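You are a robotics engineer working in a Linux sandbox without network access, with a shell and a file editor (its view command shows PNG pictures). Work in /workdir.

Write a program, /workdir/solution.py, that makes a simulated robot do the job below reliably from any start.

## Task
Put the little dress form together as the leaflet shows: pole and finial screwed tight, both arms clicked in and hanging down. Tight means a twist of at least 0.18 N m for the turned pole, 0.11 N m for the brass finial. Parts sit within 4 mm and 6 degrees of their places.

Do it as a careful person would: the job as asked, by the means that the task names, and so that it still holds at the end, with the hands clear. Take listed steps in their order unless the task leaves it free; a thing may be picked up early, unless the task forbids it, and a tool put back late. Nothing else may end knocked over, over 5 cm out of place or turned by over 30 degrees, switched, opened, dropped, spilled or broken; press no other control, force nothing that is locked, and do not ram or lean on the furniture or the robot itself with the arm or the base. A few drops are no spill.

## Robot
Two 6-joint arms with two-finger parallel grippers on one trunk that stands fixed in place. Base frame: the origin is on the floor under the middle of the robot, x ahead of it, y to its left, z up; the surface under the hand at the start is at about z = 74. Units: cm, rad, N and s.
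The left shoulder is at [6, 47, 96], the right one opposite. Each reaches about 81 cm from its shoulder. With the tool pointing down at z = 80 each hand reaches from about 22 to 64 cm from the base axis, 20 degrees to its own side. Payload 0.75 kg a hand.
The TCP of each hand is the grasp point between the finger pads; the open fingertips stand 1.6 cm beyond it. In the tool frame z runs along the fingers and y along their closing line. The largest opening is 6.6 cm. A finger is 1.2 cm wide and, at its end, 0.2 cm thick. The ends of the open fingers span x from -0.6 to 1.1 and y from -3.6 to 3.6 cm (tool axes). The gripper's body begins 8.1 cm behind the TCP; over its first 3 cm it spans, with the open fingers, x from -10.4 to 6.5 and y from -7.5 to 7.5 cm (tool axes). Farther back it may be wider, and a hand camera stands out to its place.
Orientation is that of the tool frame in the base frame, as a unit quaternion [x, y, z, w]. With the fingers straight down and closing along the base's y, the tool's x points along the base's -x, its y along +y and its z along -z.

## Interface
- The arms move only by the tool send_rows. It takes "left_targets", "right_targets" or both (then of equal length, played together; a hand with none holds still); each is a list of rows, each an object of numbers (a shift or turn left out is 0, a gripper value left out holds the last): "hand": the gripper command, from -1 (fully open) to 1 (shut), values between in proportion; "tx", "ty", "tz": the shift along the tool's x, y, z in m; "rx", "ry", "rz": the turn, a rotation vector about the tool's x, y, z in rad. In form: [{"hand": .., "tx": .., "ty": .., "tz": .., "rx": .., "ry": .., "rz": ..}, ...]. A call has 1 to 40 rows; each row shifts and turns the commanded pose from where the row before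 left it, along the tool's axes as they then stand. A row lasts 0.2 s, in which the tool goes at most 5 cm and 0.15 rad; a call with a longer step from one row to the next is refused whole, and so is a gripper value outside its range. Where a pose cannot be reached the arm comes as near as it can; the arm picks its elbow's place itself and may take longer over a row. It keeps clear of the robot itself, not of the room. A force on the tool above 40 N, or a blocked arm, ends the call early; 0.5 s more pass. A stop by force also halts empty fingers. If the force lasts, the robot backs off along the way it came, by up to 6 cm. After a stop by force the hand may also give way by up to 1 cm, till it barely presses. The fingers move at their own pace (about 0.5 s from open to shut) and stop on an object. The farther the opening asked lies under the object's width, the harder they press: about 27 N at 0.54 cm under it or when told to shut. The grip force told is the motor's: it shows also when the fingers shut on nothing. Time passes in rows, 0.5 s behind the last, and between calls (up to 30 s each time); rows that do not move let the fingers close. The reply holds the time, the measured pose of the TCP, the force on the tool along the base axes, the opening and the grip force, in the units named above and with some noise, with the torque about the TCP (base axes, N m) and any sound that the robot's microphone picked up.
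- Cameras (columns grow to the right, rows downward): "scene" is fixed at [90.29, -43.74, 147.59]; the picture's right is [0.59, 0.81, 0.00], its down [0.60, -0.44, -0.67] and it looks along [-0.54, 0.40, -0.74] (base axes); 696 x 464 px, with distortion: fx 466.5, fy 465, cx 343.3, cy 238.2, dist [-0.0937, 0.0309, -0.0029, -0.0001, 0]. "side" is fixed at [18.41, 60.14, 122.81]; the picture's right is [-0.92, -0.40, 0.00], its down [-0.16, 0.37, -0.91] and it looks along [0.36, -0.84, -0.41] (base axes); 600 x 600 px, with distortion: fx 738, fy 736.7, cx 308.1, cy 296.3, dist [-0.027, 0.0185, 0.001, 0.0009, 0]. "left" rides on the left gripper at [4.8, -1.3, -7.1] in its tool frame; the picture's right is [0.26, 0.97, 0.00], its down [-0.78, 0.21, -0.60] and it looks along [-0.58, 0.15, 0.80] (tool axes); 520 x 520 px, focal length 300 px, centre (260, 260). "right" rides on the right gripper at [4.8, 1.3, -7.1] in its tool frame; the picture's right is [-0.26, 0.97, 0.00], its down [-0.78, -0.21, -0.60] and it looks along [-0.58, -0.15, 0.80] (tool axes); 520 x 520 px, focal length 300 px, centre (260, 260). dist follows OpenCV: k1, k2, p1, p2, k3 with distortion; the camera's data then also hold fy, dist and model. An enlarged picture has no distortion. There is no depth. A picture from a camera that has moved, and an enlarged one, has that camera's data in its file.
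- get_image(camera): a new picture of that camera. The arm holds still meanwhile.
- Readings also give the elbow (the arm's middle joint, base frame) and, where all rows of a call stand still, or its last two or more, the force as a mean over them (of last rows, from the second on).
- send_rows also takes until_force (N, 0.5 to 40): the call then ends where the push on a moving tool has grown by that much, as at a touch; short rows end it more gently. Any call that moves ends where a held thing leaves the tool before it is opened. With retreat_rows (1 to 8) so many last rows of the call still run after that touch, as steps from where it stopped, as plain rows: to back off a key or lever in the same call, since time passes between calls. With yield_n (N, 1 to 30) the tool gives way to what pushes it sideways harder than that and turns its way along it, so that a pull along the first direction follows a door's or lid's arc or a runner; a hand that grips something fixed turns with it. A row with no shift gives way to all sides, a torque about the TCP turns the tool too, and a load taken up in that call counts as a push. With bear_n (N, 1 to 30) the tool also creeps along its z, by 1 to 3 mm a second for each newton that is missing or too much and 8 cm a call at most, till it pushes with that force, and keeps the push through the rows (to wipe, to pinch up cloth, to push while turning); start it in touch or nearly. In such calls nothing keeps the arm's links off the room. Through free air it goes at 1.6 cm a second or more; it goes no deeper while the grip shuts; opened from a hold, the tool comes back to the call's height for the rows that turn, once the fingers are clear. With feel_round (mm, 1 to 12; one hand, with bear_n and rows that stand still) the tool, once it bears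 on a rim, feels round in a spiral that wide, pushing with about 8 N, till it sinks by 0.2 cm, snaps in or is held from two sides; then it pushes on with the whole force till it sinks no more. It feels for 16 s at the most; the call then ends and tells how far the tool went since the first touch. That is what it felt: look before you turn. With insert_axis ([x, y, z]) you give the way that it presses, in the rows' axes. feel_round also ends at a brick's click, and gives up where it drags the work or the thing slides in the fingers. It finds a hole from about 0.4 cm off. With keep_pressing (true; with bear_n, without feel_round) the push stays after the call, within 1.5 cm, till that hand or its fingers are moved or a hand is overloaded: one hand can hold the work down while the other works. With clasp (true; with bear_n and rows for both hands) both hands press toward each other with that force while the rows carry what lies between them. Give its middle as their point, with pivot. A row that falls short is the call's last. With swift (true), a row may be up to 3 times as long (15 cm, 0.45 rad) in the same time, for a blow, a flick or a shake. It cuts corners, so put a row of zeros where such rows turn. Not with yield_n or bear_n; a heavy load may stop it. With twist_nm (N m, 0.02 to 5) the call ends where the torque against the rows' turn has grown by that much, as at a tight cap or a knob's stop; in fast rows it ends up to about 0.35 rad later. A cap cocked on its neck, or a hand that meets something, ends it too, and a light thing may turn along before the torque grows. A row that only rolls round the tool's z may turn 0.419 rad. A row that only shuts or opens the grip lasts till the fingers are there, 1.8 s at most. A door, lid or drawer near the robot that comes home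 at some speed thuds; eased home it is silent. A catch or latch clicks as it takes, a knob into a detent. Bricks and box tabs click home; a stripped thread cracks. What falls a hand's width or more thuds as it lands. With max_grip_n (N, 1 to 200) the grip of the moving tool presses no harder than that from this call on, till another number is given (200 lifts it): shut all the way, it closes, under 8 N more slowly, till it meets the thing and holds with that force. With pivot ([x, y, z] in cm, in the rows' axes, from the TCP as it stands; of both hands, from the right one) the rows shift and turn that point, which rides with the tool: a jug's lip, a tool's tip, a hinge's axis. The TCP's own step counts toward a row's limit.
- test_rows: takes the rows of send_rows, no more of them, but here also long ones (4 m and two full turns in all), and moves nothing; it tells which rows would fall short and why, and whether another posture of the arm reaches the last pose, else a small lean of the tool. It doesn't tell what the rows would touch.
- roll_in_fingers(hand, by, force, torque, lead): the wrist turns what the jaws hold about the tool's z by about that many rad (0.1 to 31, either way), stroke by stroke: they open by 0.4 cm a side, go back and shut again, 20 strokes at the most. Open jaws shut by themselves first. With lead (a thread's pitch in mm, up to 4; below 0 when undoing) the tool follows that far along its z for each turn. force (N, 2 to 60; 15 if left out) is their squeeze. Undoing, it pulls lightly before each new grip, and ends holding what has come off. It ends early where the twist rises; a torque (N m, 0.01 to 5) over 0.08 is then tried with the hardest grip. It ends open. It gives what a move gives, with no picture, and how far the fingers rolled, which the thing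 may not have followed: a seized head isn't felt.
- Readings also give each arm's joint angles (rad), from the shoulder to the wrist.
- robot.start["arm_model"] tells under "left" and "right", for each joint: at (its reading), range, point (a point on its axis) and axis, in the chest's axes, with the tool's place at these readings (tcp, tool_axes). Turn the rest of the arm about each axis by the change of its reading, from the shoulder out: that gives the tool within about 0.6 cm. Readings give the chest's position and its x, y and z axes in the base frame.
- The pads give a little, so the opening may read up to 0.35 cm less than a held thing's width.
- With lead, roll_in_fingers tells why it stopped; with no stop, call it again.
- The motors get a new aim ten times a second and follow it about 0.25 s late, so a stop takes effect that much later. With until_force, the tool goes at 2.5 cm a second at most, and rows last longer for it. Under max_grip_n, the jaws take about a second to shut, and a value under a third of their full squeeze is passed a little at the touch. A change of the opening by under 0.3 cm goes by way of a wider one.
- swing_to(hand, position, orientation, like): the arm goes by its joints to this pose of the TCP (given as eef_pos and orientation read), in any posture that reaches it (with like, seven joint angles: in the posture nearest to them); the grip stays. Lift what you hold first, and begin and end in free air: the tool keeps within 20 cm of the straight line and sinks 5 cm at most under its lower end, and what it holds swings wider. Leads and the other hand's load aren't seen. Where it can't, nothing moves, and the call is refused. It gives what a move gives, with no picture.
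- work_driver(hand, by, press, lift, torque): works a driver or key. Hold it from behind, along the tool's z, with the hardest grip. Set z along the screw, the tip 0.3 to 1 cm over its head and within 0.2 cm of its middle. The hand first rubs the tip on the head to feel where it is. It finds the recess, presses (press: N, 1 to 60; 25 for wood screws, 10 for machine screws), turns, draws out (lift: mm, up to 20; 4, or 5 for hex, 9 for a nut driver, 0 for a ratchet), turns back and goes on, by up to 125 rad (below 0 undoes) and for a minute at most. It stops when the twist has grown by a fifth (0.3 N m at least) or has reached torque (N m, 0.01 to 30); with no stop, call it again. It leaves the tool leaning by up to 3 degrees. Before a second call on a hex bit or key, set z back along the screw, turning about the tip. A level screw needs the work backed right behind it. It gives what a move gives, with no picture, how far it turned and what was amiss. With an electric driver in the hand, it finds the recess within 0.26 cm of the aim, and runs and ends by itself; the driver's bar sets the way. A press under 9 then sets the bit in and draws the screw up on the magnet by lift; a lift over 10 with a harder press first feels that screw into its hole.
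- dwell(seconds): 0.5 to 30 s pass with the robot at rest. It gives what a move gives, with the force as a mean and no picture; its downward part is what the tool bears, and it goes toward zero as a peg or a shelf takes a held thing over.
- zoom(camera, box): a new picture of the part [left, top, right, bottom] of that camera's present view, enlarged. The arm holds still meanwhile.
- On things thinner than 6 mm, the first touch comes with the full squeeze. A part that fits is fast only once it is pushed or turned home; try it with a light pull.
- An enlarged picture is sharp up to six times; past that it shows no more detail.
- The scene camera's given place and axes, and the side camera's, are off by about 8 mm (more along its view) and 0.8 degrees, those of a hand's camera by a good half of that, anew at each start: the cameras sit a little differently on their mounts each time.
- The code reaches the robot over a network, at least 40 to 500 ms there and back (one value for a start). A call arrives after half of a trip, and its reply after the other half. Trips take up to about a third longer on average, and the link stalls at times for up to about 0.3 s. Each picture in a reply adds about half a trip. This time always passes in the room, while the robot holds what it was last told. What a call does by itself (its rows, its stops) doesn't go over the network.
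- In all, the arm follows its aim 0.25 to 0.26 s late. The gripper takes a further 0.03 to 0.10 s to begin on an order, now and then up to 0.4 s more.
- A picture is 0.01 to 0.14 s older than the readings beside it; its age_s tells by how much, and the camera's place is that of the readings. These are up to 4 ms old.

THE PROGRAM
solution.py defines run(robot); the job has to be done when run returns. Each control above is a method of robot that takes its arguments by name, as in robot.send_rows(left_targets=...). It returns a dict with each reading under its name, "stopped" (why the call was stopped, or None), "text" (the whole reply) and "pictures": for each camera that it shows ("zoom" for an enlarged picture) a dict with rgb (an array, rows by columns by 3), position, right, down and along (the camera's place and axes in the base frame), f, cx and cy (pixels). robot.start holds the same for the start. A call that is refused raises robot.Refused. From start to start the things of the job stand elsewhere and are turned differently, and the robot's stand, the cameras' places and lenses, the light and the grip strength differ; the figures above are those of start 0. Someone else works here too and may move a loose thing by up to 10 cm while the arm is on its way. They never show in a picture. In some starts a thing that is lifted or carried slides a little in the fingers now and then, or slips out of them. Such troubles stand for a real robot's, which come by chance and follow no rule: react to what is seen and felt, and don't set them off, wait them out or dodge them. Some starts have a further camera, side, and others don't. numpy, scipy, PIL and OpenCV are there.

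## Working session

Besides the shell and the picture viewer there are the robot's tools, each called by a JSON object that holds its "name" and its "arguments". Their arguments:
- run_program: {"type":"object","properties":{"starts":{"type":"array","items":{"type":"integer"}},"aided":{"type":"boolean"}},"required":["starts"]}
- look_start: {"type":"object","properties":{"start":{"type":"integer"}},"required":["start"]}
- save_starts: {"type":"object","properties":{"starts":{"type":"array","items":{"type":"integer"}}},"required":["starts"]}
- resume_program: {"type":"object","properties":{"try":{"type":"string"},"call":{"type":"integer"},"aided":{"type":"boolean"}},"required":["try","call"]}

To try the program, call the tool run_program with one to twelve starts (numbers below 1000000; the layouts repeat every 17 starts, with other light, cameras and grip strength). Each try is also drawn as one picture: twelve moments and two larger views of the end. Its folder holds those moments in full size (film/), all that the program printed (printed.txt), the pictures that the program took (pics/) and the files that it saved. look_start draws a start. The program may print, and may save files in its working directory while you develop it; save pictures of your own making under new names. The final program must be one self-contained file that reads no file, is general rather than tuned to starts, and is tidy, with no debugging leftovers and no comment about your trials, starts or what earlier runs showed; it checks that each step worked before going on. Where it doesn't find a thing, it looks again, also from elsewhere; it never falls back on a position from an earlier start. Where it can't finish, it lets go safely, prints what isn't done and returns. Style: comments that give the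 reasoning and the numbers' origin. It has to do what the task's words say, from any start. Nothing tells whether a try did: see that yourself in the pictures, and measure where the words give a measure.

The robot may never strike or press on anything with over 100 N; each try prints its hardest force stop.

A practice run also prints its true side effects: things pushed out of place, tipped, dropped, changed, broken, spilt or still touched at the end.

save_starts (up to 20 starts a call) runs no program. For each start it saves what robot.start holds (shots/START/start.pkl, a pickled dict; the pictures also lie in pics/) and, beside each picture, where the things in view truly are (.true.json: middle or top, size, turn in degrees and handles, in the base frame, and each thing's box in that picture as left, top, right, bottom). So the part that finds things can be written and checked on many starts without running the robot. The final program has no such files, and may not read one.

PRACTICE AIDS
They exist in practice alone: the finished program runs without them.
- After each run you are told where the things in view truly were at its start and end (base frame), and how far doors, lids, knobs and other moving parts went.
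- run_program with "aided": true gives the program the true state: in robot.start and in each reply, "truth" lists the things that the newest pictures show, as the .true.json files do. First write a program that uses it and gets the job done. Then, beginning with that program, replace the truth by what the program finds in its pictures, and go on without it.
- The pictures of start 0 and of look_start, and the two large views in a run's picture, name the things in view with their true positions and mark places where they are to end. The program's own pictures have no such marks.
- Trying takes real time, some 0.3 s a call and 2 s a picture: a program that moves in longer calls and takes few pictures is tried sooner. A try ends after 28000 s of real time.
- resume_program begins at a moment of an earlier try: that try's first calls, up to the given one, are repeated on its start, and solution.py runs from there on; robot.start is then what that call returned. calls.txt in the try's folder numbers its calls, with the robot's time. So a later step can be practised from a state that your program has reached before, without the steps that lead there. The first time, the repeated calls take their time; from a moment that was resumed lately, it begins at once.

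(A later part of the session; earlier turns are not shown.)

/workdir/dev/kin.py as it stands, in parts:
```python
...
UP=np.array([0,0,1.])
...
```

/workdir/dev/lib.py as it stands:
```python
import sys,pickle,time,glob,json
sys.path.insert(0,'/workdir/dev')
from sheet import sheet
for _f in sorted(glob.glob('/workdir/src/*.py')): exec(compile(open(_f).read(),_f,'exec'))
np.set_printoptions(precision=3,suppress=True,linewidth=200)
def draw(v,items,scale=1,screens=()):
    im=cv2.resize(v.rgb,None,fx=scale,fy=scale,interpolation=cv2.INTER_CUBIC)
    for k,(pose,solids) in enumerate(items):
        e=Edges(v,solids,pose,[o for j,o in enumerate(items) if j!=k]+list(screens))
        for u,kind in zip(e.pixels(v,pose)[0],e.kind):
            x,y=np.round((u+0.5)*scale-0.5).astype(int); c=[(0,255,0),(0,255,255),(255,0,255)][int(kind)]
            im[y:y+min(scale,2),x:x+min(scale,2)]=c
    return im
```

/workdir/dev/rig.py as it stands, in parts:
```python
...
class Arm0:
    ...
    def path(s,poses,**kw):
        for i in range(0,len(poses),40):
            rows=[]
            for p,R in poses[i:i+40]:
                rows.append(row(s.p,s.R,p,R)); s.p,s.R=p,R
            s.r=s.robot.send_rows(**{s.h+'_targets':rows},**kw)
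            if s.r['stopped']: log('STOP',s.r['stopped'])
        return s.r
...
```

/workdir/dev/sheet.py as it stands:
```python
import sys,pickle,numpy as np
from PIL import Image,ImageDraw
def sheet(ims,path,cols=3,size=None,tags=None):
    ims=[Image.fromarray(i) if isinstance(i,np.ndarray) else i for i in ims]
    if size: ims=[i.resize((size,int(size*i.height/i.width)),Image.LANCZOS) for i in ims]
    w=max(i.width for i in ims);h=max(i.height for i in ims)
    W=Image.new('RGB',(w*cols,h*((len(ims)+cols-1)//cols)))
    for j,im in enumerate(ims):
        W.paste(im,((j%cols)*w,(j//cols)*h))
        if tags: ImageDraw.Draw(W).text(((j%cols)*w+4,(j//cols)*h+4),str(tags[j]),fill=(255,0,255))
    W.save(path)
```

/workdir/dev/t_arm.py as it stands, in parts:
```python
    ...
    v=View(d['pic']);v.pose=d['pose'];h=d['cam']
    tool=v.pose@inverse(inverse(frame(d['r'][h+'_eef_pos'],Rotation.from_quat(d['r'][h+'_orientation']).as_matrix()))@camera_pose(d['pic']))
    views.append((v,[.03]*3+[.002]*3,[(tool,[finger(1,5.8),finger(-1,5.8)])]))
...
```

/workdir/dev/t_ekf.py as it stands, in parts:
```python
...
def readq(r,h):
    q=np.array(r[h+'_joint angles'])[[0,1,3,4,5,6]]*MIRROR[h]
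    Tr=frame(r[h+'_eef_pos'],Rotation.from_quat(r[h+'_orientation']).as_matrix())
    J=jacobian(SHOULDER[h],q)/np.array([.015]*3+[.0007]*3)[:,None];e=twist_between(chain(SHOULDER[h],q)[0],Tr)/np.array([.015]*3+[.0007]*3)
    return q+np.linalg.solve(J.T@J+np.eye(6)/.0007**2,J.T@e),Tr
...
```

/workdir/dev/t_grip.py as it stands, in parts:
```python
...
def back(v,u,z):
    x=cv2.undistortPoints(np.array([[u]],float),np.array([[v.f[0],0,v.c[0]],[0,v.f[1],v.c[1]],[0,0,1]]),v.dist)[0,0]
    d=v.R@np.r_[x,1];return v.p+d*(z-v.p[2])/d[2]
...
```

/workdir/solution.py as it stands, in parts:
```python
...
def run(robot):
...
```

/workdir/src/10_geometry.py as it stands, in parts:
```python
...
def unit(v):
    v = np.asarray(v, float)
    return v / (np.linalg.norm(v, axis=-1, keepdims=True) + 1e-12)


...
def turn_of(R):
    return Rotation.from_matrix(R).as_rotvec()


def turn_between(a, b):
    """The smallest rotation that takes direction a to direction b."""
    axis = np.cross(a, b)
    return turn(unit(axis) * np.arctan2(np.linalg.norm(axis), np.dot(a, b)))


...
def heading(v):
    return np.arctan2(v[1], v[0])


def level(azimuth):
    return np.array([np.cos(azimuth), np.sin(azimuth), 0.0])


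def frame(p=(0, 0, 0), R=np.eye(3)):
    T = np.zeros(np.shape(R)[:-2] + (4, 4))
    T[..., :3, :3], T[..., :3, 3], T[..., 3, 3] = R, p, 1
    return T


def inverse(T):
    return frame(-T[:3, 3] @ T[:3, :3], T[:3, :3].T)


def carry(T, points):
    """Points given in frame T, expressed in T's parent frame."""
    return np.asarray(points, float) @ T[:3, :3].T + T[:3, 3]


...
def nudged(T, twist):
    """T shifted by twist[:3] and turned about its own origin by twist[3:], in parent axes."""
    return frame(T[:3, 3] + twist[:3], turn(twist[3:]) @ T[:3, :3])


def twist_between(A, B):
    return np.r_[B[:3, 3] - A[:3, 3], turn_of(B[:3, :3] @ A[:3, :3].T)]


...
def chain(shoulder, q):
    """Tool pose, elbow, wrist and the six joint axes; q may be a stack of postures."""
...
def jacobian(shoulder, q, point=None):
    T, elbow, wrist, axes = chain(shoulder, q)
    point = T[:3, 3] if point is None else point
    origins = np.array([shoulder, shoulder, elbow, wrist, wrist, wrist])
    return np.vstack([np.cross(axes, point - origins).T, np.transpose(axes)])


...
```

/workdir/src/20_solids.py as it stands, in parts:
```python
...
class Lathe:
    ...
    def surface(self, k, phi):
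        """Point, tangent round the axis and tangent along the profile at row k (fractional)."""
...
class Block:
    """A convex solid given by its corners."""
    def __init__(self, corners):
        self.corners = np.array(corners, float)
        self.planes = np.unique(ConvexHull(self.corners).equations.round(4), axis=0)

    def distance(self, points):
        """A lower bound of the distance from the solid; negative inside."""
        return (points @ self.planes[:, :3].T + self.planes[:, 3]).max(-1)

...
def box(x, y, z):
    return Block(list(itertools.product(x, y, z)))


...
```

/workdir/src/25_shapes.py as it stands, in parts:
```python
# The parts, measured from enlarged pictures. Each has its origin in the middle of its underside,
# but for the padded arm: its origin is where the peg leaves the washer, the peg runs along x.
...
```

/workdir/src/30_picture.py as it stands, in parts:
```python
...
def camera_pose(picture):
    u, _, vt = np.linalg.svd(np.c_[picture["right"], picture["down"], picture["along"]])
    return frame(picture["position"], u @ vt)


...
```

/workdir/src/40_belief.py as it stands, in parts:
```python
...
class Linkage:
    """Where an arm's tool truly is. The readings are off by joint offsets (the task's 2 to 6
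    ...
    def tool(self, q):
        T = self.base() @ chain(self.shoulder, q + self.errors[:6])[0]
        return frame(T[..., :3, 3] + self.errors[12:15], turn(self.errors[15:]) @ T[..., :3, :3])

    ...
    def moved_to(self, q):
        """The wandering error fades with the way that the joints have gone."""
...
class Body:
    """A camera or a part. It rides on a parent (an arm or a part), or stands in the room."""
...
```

View /tmp/m0.png

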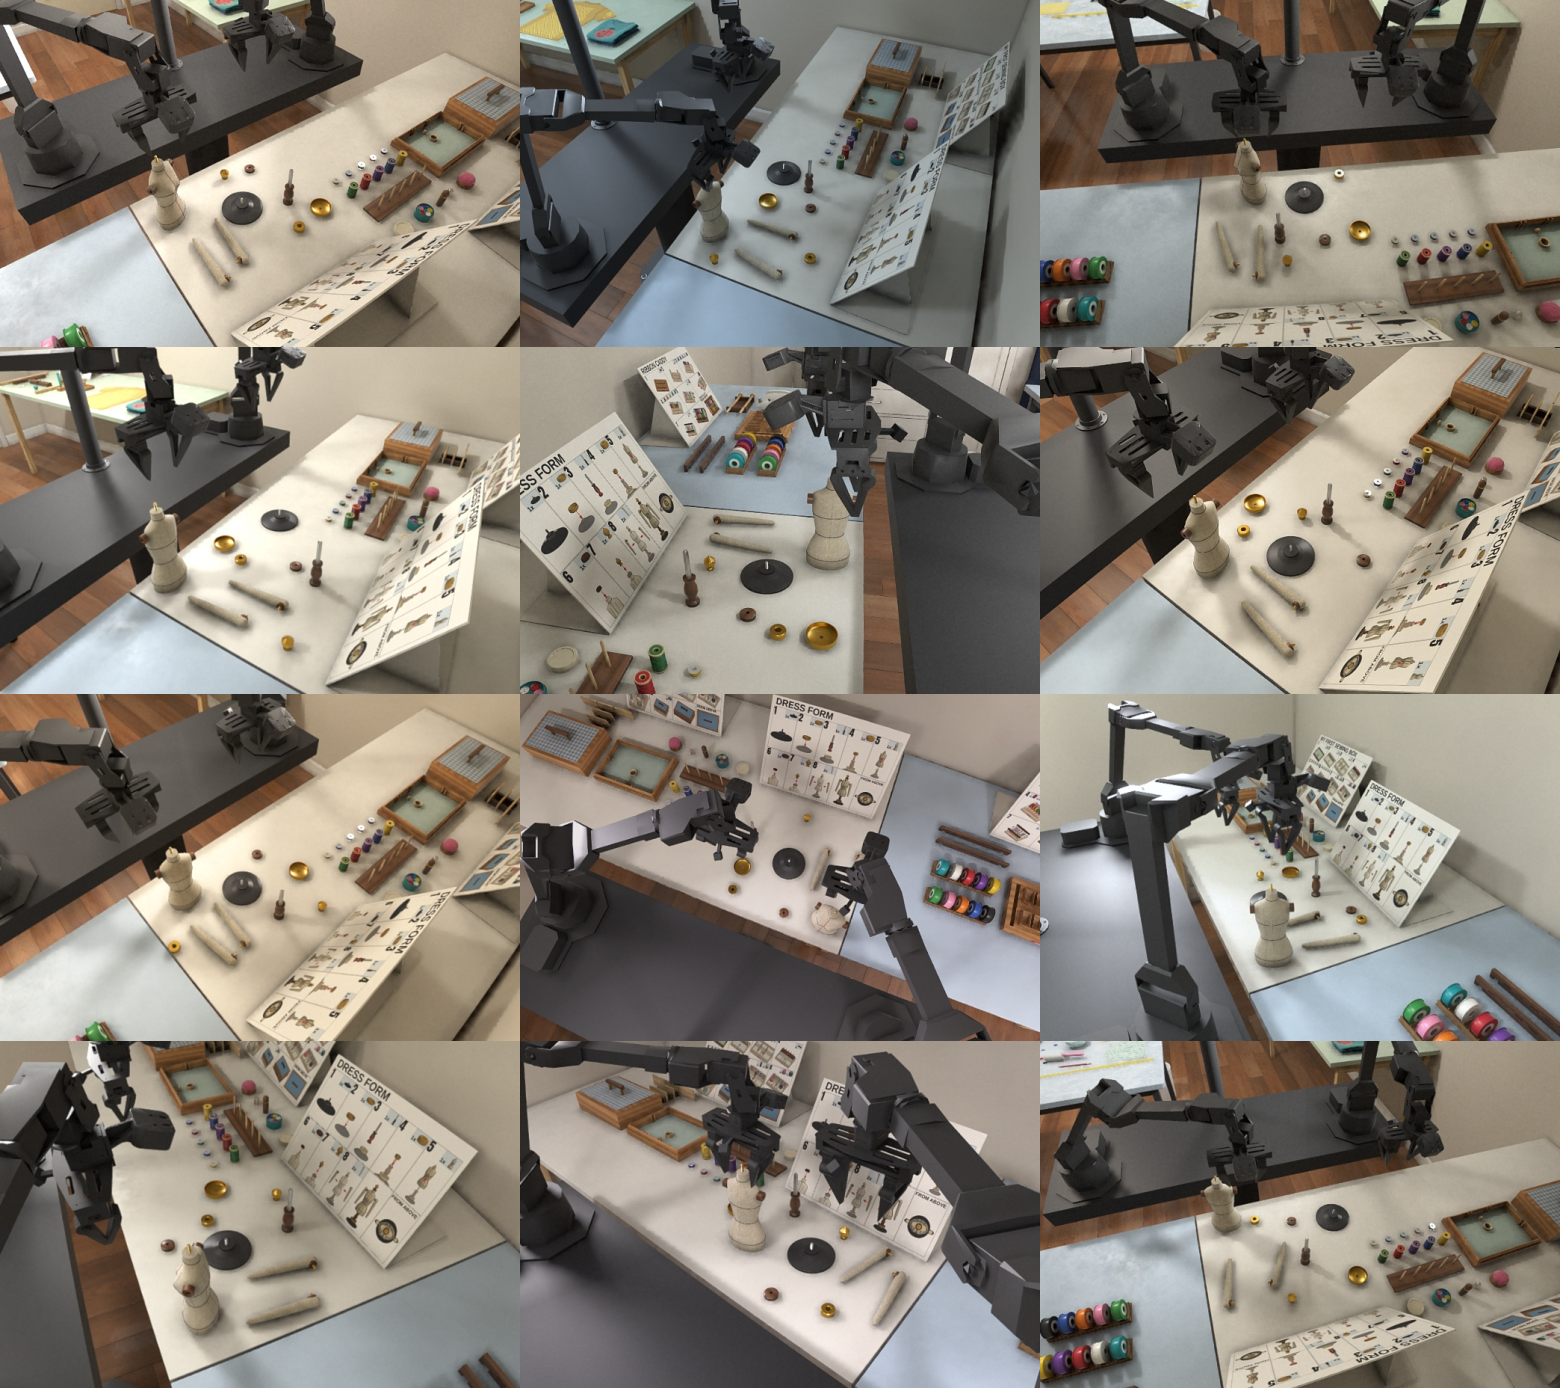

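```bash
cd /workdir && cat > src/50_hand.py <<'E'
# ---------------------------------------------------------------------------------------------
# One arm with its gripper: readings, rows, and moves that make up for the joints' friction
# ---------------------------------------------------------------------------------------------
OPEN = 6.6
TIP = 1.6  # the fingertips stand this far beyond the TCP


class Trouble(Exception):
    """A step did not work out as planned."""


def finger(side):
    """A finger at no opening. Rows: z, half width, and the inner and outer face's y."""
    sections = [(TIP, 0.65, 0, 0.2), (-1, 1.5, 0.15, 1.25), (-4.5, 2.7, 0.45, 2.4), (-6, 3.3, 0.55, 2.7),
                (-8.7, 2.4, 0.65, 2.7)]
    return Block([(x, side * y, z) for z, half, *faces in sections for x in (-half, half) for y in faces])


FINGERS = {side: finger(side) for side in (1, -1)}
# The jaws' rail, the motor housing, the camera, and the bracket on the side opposite the camera.
PALM = [box((-3.4, 3.4), (-7.5, 7.5), (-12, -8.1)), box((-3.2, 3.2), (-3.2, 3.2), (-23, -12)),
        box((3, 6.9), (-3.2, 3.2), (-11.5, -7.1)), box((-12, -3), (-2.7, 2.7), (-16.5, -10.5))]


class Hand:
    """Friction leaves each joint free play: it stands still while its command is within BAND
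    (measured by reversing each joint) and trails by half of that while it moves. So commands lead
    by that half, and `slack` tracks where within the band the command lies."""
    BAND = np.array([12, 19, 15, 4, 6, 10]) * 1e-3
    GRAIN = 2.5e-4  # a change of a joint below this is not worth asking for

    def __init__(self, robot, belief, side):
        self.robot, self.side, self.shoulder = robot, side, SHOULDER[side]
        self.linkage = Linkage(belief, side)
        self.band, self.slack, self.way = self.BAND.copy(), np.zeros(6), np.zeros(6)
        self.held = None
        self.read(robot.start)
        self.mount = inverse(self.read_pose) @ camera_pose(robot.start["pictures"][side])
        self.camera = Body(belief, self.linkage, self.mount, [0.35] * 3 + [0.007] * 3)

    @property
    def joints(self):
        return self.linkage.joints

    @property
    def pose(self):
        return self.linkage.pose

    def read(self, reply):
        name = self.side + "_"
        self.gap, self.grip_force = reply[name + "finger_gap"], reply[name + "grasp_force"]
        self.read_pose = frame(reply[name + "eef_pos"], Rotation.from_quat(reply[name + "orientation"]).as_matrix())
        self.locate(self.read_pose, np.delete(reply[name + "joint angles"], 2) * MIRROR[self.side], 7e-4)

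    def locate(self, pose, q, q_sd):
        """Joint angles from the tool's pose, which is read more finely than they are."""
        sd = np.repeat([0.015, 7e-4], 3)
        J = jacobian(self.shoulder, q) / sd[:, None]
        error = twist_between(chain(self.shoulder, q)[0], pose) / sd
        self.linkage.moved_to(q + np.linalg.solve(J.T @ J + np.eye(6) / q_sd ** 2, J.T @ error))

    def solids(self, pose=None, gap=None):
        """The gripper as (pose, solids) pairs."""
        pose, gap = self.pose if pose is None else pose, self.gap if gap is None else gap
        return [(pose, PALM)] + [(pose @ frame((0, side * gap / 2, 0)), [f]) for side, f in FINGERS.items()]

    def postures(self, pose, spare=0.06):
        """Joint readings that bring the tool to pose, clear of the limits, the nearest first."""
        fit = [q for q in self.linkage.postures(pose)
               if (q > JOINT_LOW + spare).all() and (q < JOINT_HIGH - spare).all() and q[2] > 0.3 + 2 * spare]
        return sorted(fit, key=lambda q: np.abs(q - self.joints).sum())

    def posture(self, pose, near=None):
        """The posture for a pose that lies on the same branch as the present one."""
        near = self.joints if near is None else near
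        for q in self.postures(pose, 0.01):
            if np.abs(q - near).max() < 1.2:
                return q
        raise Trouble(f"the {self.side} arm does not reach there")

    def rows(self, commands, gap=None):
        poses = chain(self.shoulder, np.array([self.joints + self.slack, *commands]))[0]
        rows = []
        for before, after in zip(poses, poses[1:]):
            step = inverse(before) @ after
            rows.append(dict(zip(("tx", "ty", "tz", "rx", "ry", "rz"),
                                 map(float, np.r_[step[:3, 3] / 100, turn_of(step[:3, :3])]))))
        if gap is not None:
            rows[0]["hand"] = 1 - 2 * gap / OPEN
        return rows

    def send(self, rows, **options):
        for first in range(0, len(rows), 40):
            reply = self.robot.send_rows(**{self.side + "_targets": rows[first:first + 40]}, **options)
            self.read(reply)
            if reply["stopped"]:
                break
        return reply

    def follow(self, path, rest=2, gap=None, lean=None):
        """Run through the postures of path, a row each, then put the commands back into the
        middle of the bands so that the joints stop creeping. `lean` is a further lead of the
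        commands that is taken back too. Returns what is left to go, per joint."""
        start = q = self.joints
        ways, commands, way = [], [], np.zeros(6)
        for goal in path:
            moving = np.abs(goal - q) > self.GRAIN
            way = np.where(moving, np.sign(goal - q), way)
            q = np.where(moving, goal, q)
            if not commands:
                commands.append(start + way * self.band / 2)
            commands.append(q + way * self.band / 2)
            ways.append(way)
        reply = self.send(self.rows(commands + commands[-1:] * rest + [q], gap))
        left = q - self.joints
        stuck = np.abs(self.joints - start) < self.GRAIN
        self.slack = np.where(stuck, left, 0)
        self.last = (way, self.way.copy(), q - start, left)
        self.way = np.where(stuck, self.way, way)
        if reply["stopped"]:
            self.slack = np.zeros(6)
            raise Trouble(f"the {self.side} arm was stopped: {reply['stopped']}")
        return left

    def travel(self, waypoints, speed=3.5, gap=None):
        """Go through postures on straight lines of the joints, easing off at each corner."""
        path, q = [], self.joints
        for goal in waypoints:
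            line = np.linspace(q, goal, 30)
            poses = chain(self.shoulder, line)[0]
            # Rows may be 5 cm and 0.15 rad long; the eased line is pi/2 faster in its middle.
            length = max(np.linalg.norm(np.diff(poses[:, :3, 3], axis=0), axis=1).max() * 29 / speed,
                         np.linalg.norm(np.diff(poses[:, :3, :3], axis=0), axis=(1, 2)).max() * 29 / 0.18,
                         np.abs(goal - q).max() / 0.16)
            count = int(length * np.pi / 2) + 1
            path += [q + (goal - q) * (1 - np.cos(np.pi * i / count)) / 2 for i in range(1, count + 1)]
            q = goal
        self.follow(path, 3, gap)

    def line(self, goal, pace):
        """Postures along the straight line of the tool to goal, pace cm apart."""
        start, path = self.pose, [self.joints]
        twist = twist_between(start, goal)
        count = int(max(np.linalg.norm(twist[:3]) / pace, np.linalg.norm(twist[3:]) / 0.08)) + 1
        for i in range(1, count + 1):
            path.append(self.posture(nudged(start, twist * i / count), path[-1]))
        return path[1:]

    def glide(self, goal, pace=1.0):
        self.follow(self.line(goal, pace))
        return twist_between(self.pose, goal)

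    def settle(self, goal, within=0.05, tries=6):
        """Bring the tool to goal in free air. Returns how far off it stays."""
        for attempt in range(tries + 1):
            off = twist_between(self.pose, goal)
            off = max(np.linalg.norm(off[:3]), 8 * np.linalg.norm(off[3:]))
            if off < within or attempt == tries:
                return off
            before = self.way
            start, path = self.joints, self.line(goal, 1.0)
            left = self.follow(path)
            # After a short move that reversed a joint, what is left is the error of its band.
            step = path[-1] - start
            reversed_ = (step * before < 0) & (np.abs(step) > self.GRAIN) & (np.abs(step).max() < 0.05)
            self.band = np.clip(self.band + 0.7 * reversed_ * np.sign(step) * left, self.BAND / 3, self.BAND * 2)

    def grip(self, gap, **options):
        self.send([{"hand": 1 - 2 * gap / OPEN}], **options)
E
cat > src/60_room.py <<'E'
# ---------------------------------------------------------------------------------------------
# The room: parts, what the arms have to keep clear of, and ways through it
# ---------------------------------------------------------------------------------------------
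def skin_points(solids, gap=0.7):
    """Points all over the solids, about gap apart."""
    points = []
    for solid in solids:
        rows = np.arange(len(solid.z))
        for k in np.interp(np.linspace(0, solid.run[-1], int(solid.run[-1] / gap) + 2), solid.run, rows):
            count = max(1, int(2 * np.pi * np.interp(k, rows, solid.radius[:, 0]) / gap + 0.99))
            ring = solid.surface(np.full(count, k), np.arange(count) * 2 * np.pi / count)[0]
            points.append(carry(solid.pose, ring))
    return np.concatenate(points)


def hull_of(points):
    """A coarse convex solid round the points: their extremes in 26 directions."""
    directions = np.array([d for d in itertools.product((-1, 0, 1), repeat=3) if any(d)])
    return Block(points[np.unique((points @ directions.T).argmax(0))])


def to_segments(points, a, b):
    """Distances (n, k) of k points from n segments."""
    along = b - a
    t = np.clip(((points - a[:, None]) * along[:, None]).sum(2) / (along * along).sum(1)[:, None], 0, 1)
    return np.linalg.norm(points - a[:, None] - t[..., None] * along[:, None], axis=2)


class Part(Body):
    def __init__(self, belief, name, solids):
        super().__init__(belief, None, np.eye(4), np.zeros(6))
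        self.name, self.solids, self.known = name, solids, False
        self.points = skin_points(solids)
        self.hull = hull_of(self.points)
        self.middle = (self.points.min(0) + self.points.max(0)) / 2
        self.size = np.linalg.norm(self.points - self.middle, axis=1).max()

    @property
    def centre(self):
        return carry(self.pose, self.middle)

    def rides_on(self, other):
        node = self
        while isinstance(node, Body) and node is not other:
            node = node.parent
        return node is other


class Room:
    """Knows where things are, and plans the arms' ways between them."""
    LINK = 3.8  # radius of the arms' links

    def __init__(self, hands, parts):
        self.hands, self.parts = hands, parts
        self.leaflet_x = lambda y: 100.0
        self.clutter = np.zeros((0, 3))

    def other(self, hand):
        return next(h for h in self.hands if h is not hand)

    def screens(self, but=()):
        """All that can hide something, as (pose, solids) pairs."""
        screens = [(p.pose, p.solids) for p in self.parts if p.known and p not in but]
        for hand in self.hands:
            if hand not in but:
                _, elbow, wrist, _ = chain(hand.shoulder, hand.joints + hand.linkage.errors[:6])
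                forearm = frame(wrist, turn_between(UP, unit(elbow - wrist)))
                screens += hand.solids() + [(forearm, [FOREARM_BLOCK])]
        return screens

    def furniture(self, points, floor):
        """Distance from the table, the robot's own plate and the leaflet, which leans back."""
        x, y, z = np.moveaxis(points, -1, 0)
        plate = np.maximum(x - 19, z - 83.5)
        leaflet = np.maximum(0.9 * (self.leaflet_x(y) + 0.45 * (z - TABLE_Z) - x), z - TABLE_Z - 27)
        return np.minimum(z - floor, np.minimum(plate, leaflet))

    def obstacles(self, hand, but):
        """Points with radii: the parts, the clutter and the other arm."""
        points = [self.clutter] + [carry(p.pose, p.points) for p in self.parts
                                   if p.known and p not in but and not p.rides_on(hand.linkage)]
        radii = [np.zeros(sum(map(len, points)))]
        other = self.other(hand)
        if other not in but:
            _, elbow, wrist, _ = chain(other.shoulder, other.joints + other.linkage.errors[:6])
            links = np.vstack([np.linspace(other.shoulder, elbow, 12), np.linspace(elbow, wrist, 12)])
            shell = np.vstack([carry(pose, s.shell) for pose, solids in other.solids() for s in solids])
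            points += [links, shell]
            radii += [np.full(len(links), self.LINK + 1), np.full(len(shell), 0.5)]
        return np.vstack(points), np.concatenate(radii)

    def clearance(self, hand, postures, gap=None, load=None, but=(), floor=TABLE_Z, enough=5.0):
        """For each posture, how far the arm stays from all else, up to `enough`. `load` is a
        list of (part, its pose in the tool); what the hand holds now, if left out."""
        postures = np.atleast_2d(postures)
        tools = hand.linkage.tool(postures)
        _, elbows, wrists, _ = chain(hand.shoulder, postures + hand.linkage.errors[:6])
        if load is None:
            load = [(p, inverse(hand.pose) @ p.pose) for p in self.parts if p.rides_on(hand.linkage)]
        pieces = [(pose, s) for pose, solids in hand.solids(np.eye(4), gap) for s in solids]
        pieces += [(pose, part.hull) for part, pose in load]
        corners = np.vstack([carry(pose, s.corners) for pose, s in pieces])
        corners = np.einsum("nij,kj->nki", tools[:, :3, :3], corners) + tools[:, None, :3, 3]
        links = np.linspace(elbows, wrists, 4).swapaxes(0, 1)
        clear = np.minimum(self.furniture(corners, floor).min(1), self.furniture(links, floor).min(1) - self.LINK)
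        clear = np.minimum(clear, enough)
        points, radii = self.obstacles(hand, [*but, *(part for part, _ in load)])
        if len(points):
            clear = np.minimum(clear, (to_segments(points, elbows, wrists) - radii).min(1) - self.LINK)
            local = np.einsum("nki,nij->nkj", points - tools[:, None, :3, 3], tools[:, :3, :3])
            for pose, solid in pieces:
                box_of = carry(pose, solid.corners)
                pad = enough + radii[:, None]
                i, k = np.nonzero(((local > box_of.min(0) - pad) & (local < box_of.max(0) + pad)).all(2))
                np.minimum.at(clear, i, solid.distance(carry(inverse(pose), local[i, k])) - radii[k])
        return clear

    def raised(self, hand, q, height):
        """A posture with the tool higher up, drawn in and tipped outward as far as that takes."""
        pose = hand.linkage.tool(q)
        outward = level(heading(pose[:3, 3] - hand.shoulder))
        for inward, tip in [(0, 0), (0.3, 0.015), (0.6, 0.03), (0.9, 0.045)]:
            twist = height * np.r_[UP - inward * outward, tip * np.cross(outward, UP)]
            for higher in hand.postures(nudged(pose, twist)):
                if np.abs(higher - q).max() < 0.6 + 0.04 * height:
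                    return higher
        return None

    def plan(self, hand, goal, gap=None, margin=2.5):
        """Waypoints to goal. Near either end the way may be as tight as that end is."""
        start, floor = hand.joints, TABLE_Z + 3  # with the margin that clears the cotton reels
        gap = max(hand.gap, gap or 0)
        ends = hand.linkage.tool(np.array([start, goal]))
        at_ends = self.clearance(hand, [start, goal], gap, floor=floor)

        def free(a, b):
            line = np.linspace(a, b, int(np.abs((b - a) * [60, 60, 45, 20, 20, 12]).sum() / 2.5) + 2)
            tools = hand.linkage.tool(line)
            away = (np.linalg.norm(tools[:, None, :3, 3] - ends[:, :3, 3], axis=2)
                    + 3 * np.linalg.norm(tools[:, None, :3, :3] - ends[:, :3, :3], axis=(2, 3)))
            needed = np.minimum(margin, (at_ends - 0.3 + 0.15 * away).min(1))
            return all((self.clearance(hand, line[i::4], gap, floor=floor, enough=margin) >= needed[i::4]).all()
                       for i in range(min(4, len(line))))

        if free(start, goal):
            return [goal]
        outs, ins = [start], [goal]
        for height in (4, 9, 15, 22, 30):
            for ladder, end in ((outs, start), (ins, goal)):
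                higher = self.raised(hand, end, height)
                if higher is not None and free(ladder[-1], higher):
                    ladder.append(higher)
                    for i, j in itertools.product(range(len(outs)), range(len(ins))):
                        if (outs[i] is higher or ins[j] is higher) and free(outs[i], ins[j]):
                            return self.shortened(outs[:i + 1] + ins[j::-1], free)
        # Two trees of random postures grow toward each other.
        random, trees = np.random.default_rng(0), [[outs[:i + 1] for i in range(len(outs))],
                                                   [ins[:i + 1] for i in range(len(ins))]]
        for attempt in range(150):
            q = np.clip((start + goal) / 2 + [0, -0.4, 0, 0, 0, 0] + random.normal(size=6) * 0.45,
                        JOINT_LOW + [0.1, 0.1, 0.5, 0.1, 0.1, 0.1], JOINT_HIGH - 0.1)
            joined = []
            for tree in trees:
                branch = min(tree, key=lambda b: np.abs(b[-1] - q).sum())
                if free(branch[-1], q):
                    tree.append(branch + [q])
                    joined.append(branch)
            if len(joined) == 2:
                return self.shortened(joined[0] + [q] + joined[1][::-1], free)
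        raise Trouble(f"no free way for the {hand.side} arm")

    @staticmethod
    def shortened(way, free):
        short = [way[0]]
        for i in range(1, len(way) - 1):
            if not free(short[-1], way[i + 1]):
                short.append(way[i])
        return short[1:] + way[-1:]

    def go(self, hand, goal, gap=None):
        hand.travel(self.plan(hand, goal, gap), 3.5 if hand.held is None else 2.5, gap)


FOREARM_BLOCK = box((-3, 3), (-3, 3), (-3, FOREARM))
E
python3 - <<'E'
s=open('/workdir/src/20_solids.py').read()
s=s.replace('''        self.planes = np.unique(ConvexHull(self.corners).equations.round(4), axis=0)
''','''        hull = ConvexHull(self.corners)
        self.planes = np.unique(hull.equations.round(4), axis=0)
        ridges = {tuple(sorted(pair)) for face in hull.simplices for pair in itertools.combinations(face, 2)}
        self.shell = np.vstack([np.linspace(a, b, int(np.linalg.norm(a - b) / 2.5) + 2)
                                for a, b in self.corners[np.array(list(ridges))]])
        self.shell = np.unique(self.shell.round(2), axis=0)
''')
open('/workdir/src/20_solids.py','w').write(s)
E
cd dev; python3 -c "
from lib import *
print([len(b.shell) for b in PALM],len(FINGERS[1].shell),[len(skin_points(s)) for s in (FOOT,DISH,POLE,COLLAR,CAP,FINIAL,TORSO,ARM)])"
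```

```text
[74, 66, 38, 58] 83 [472, 187, 180, 70, 61, 56, 1003, 219]
```

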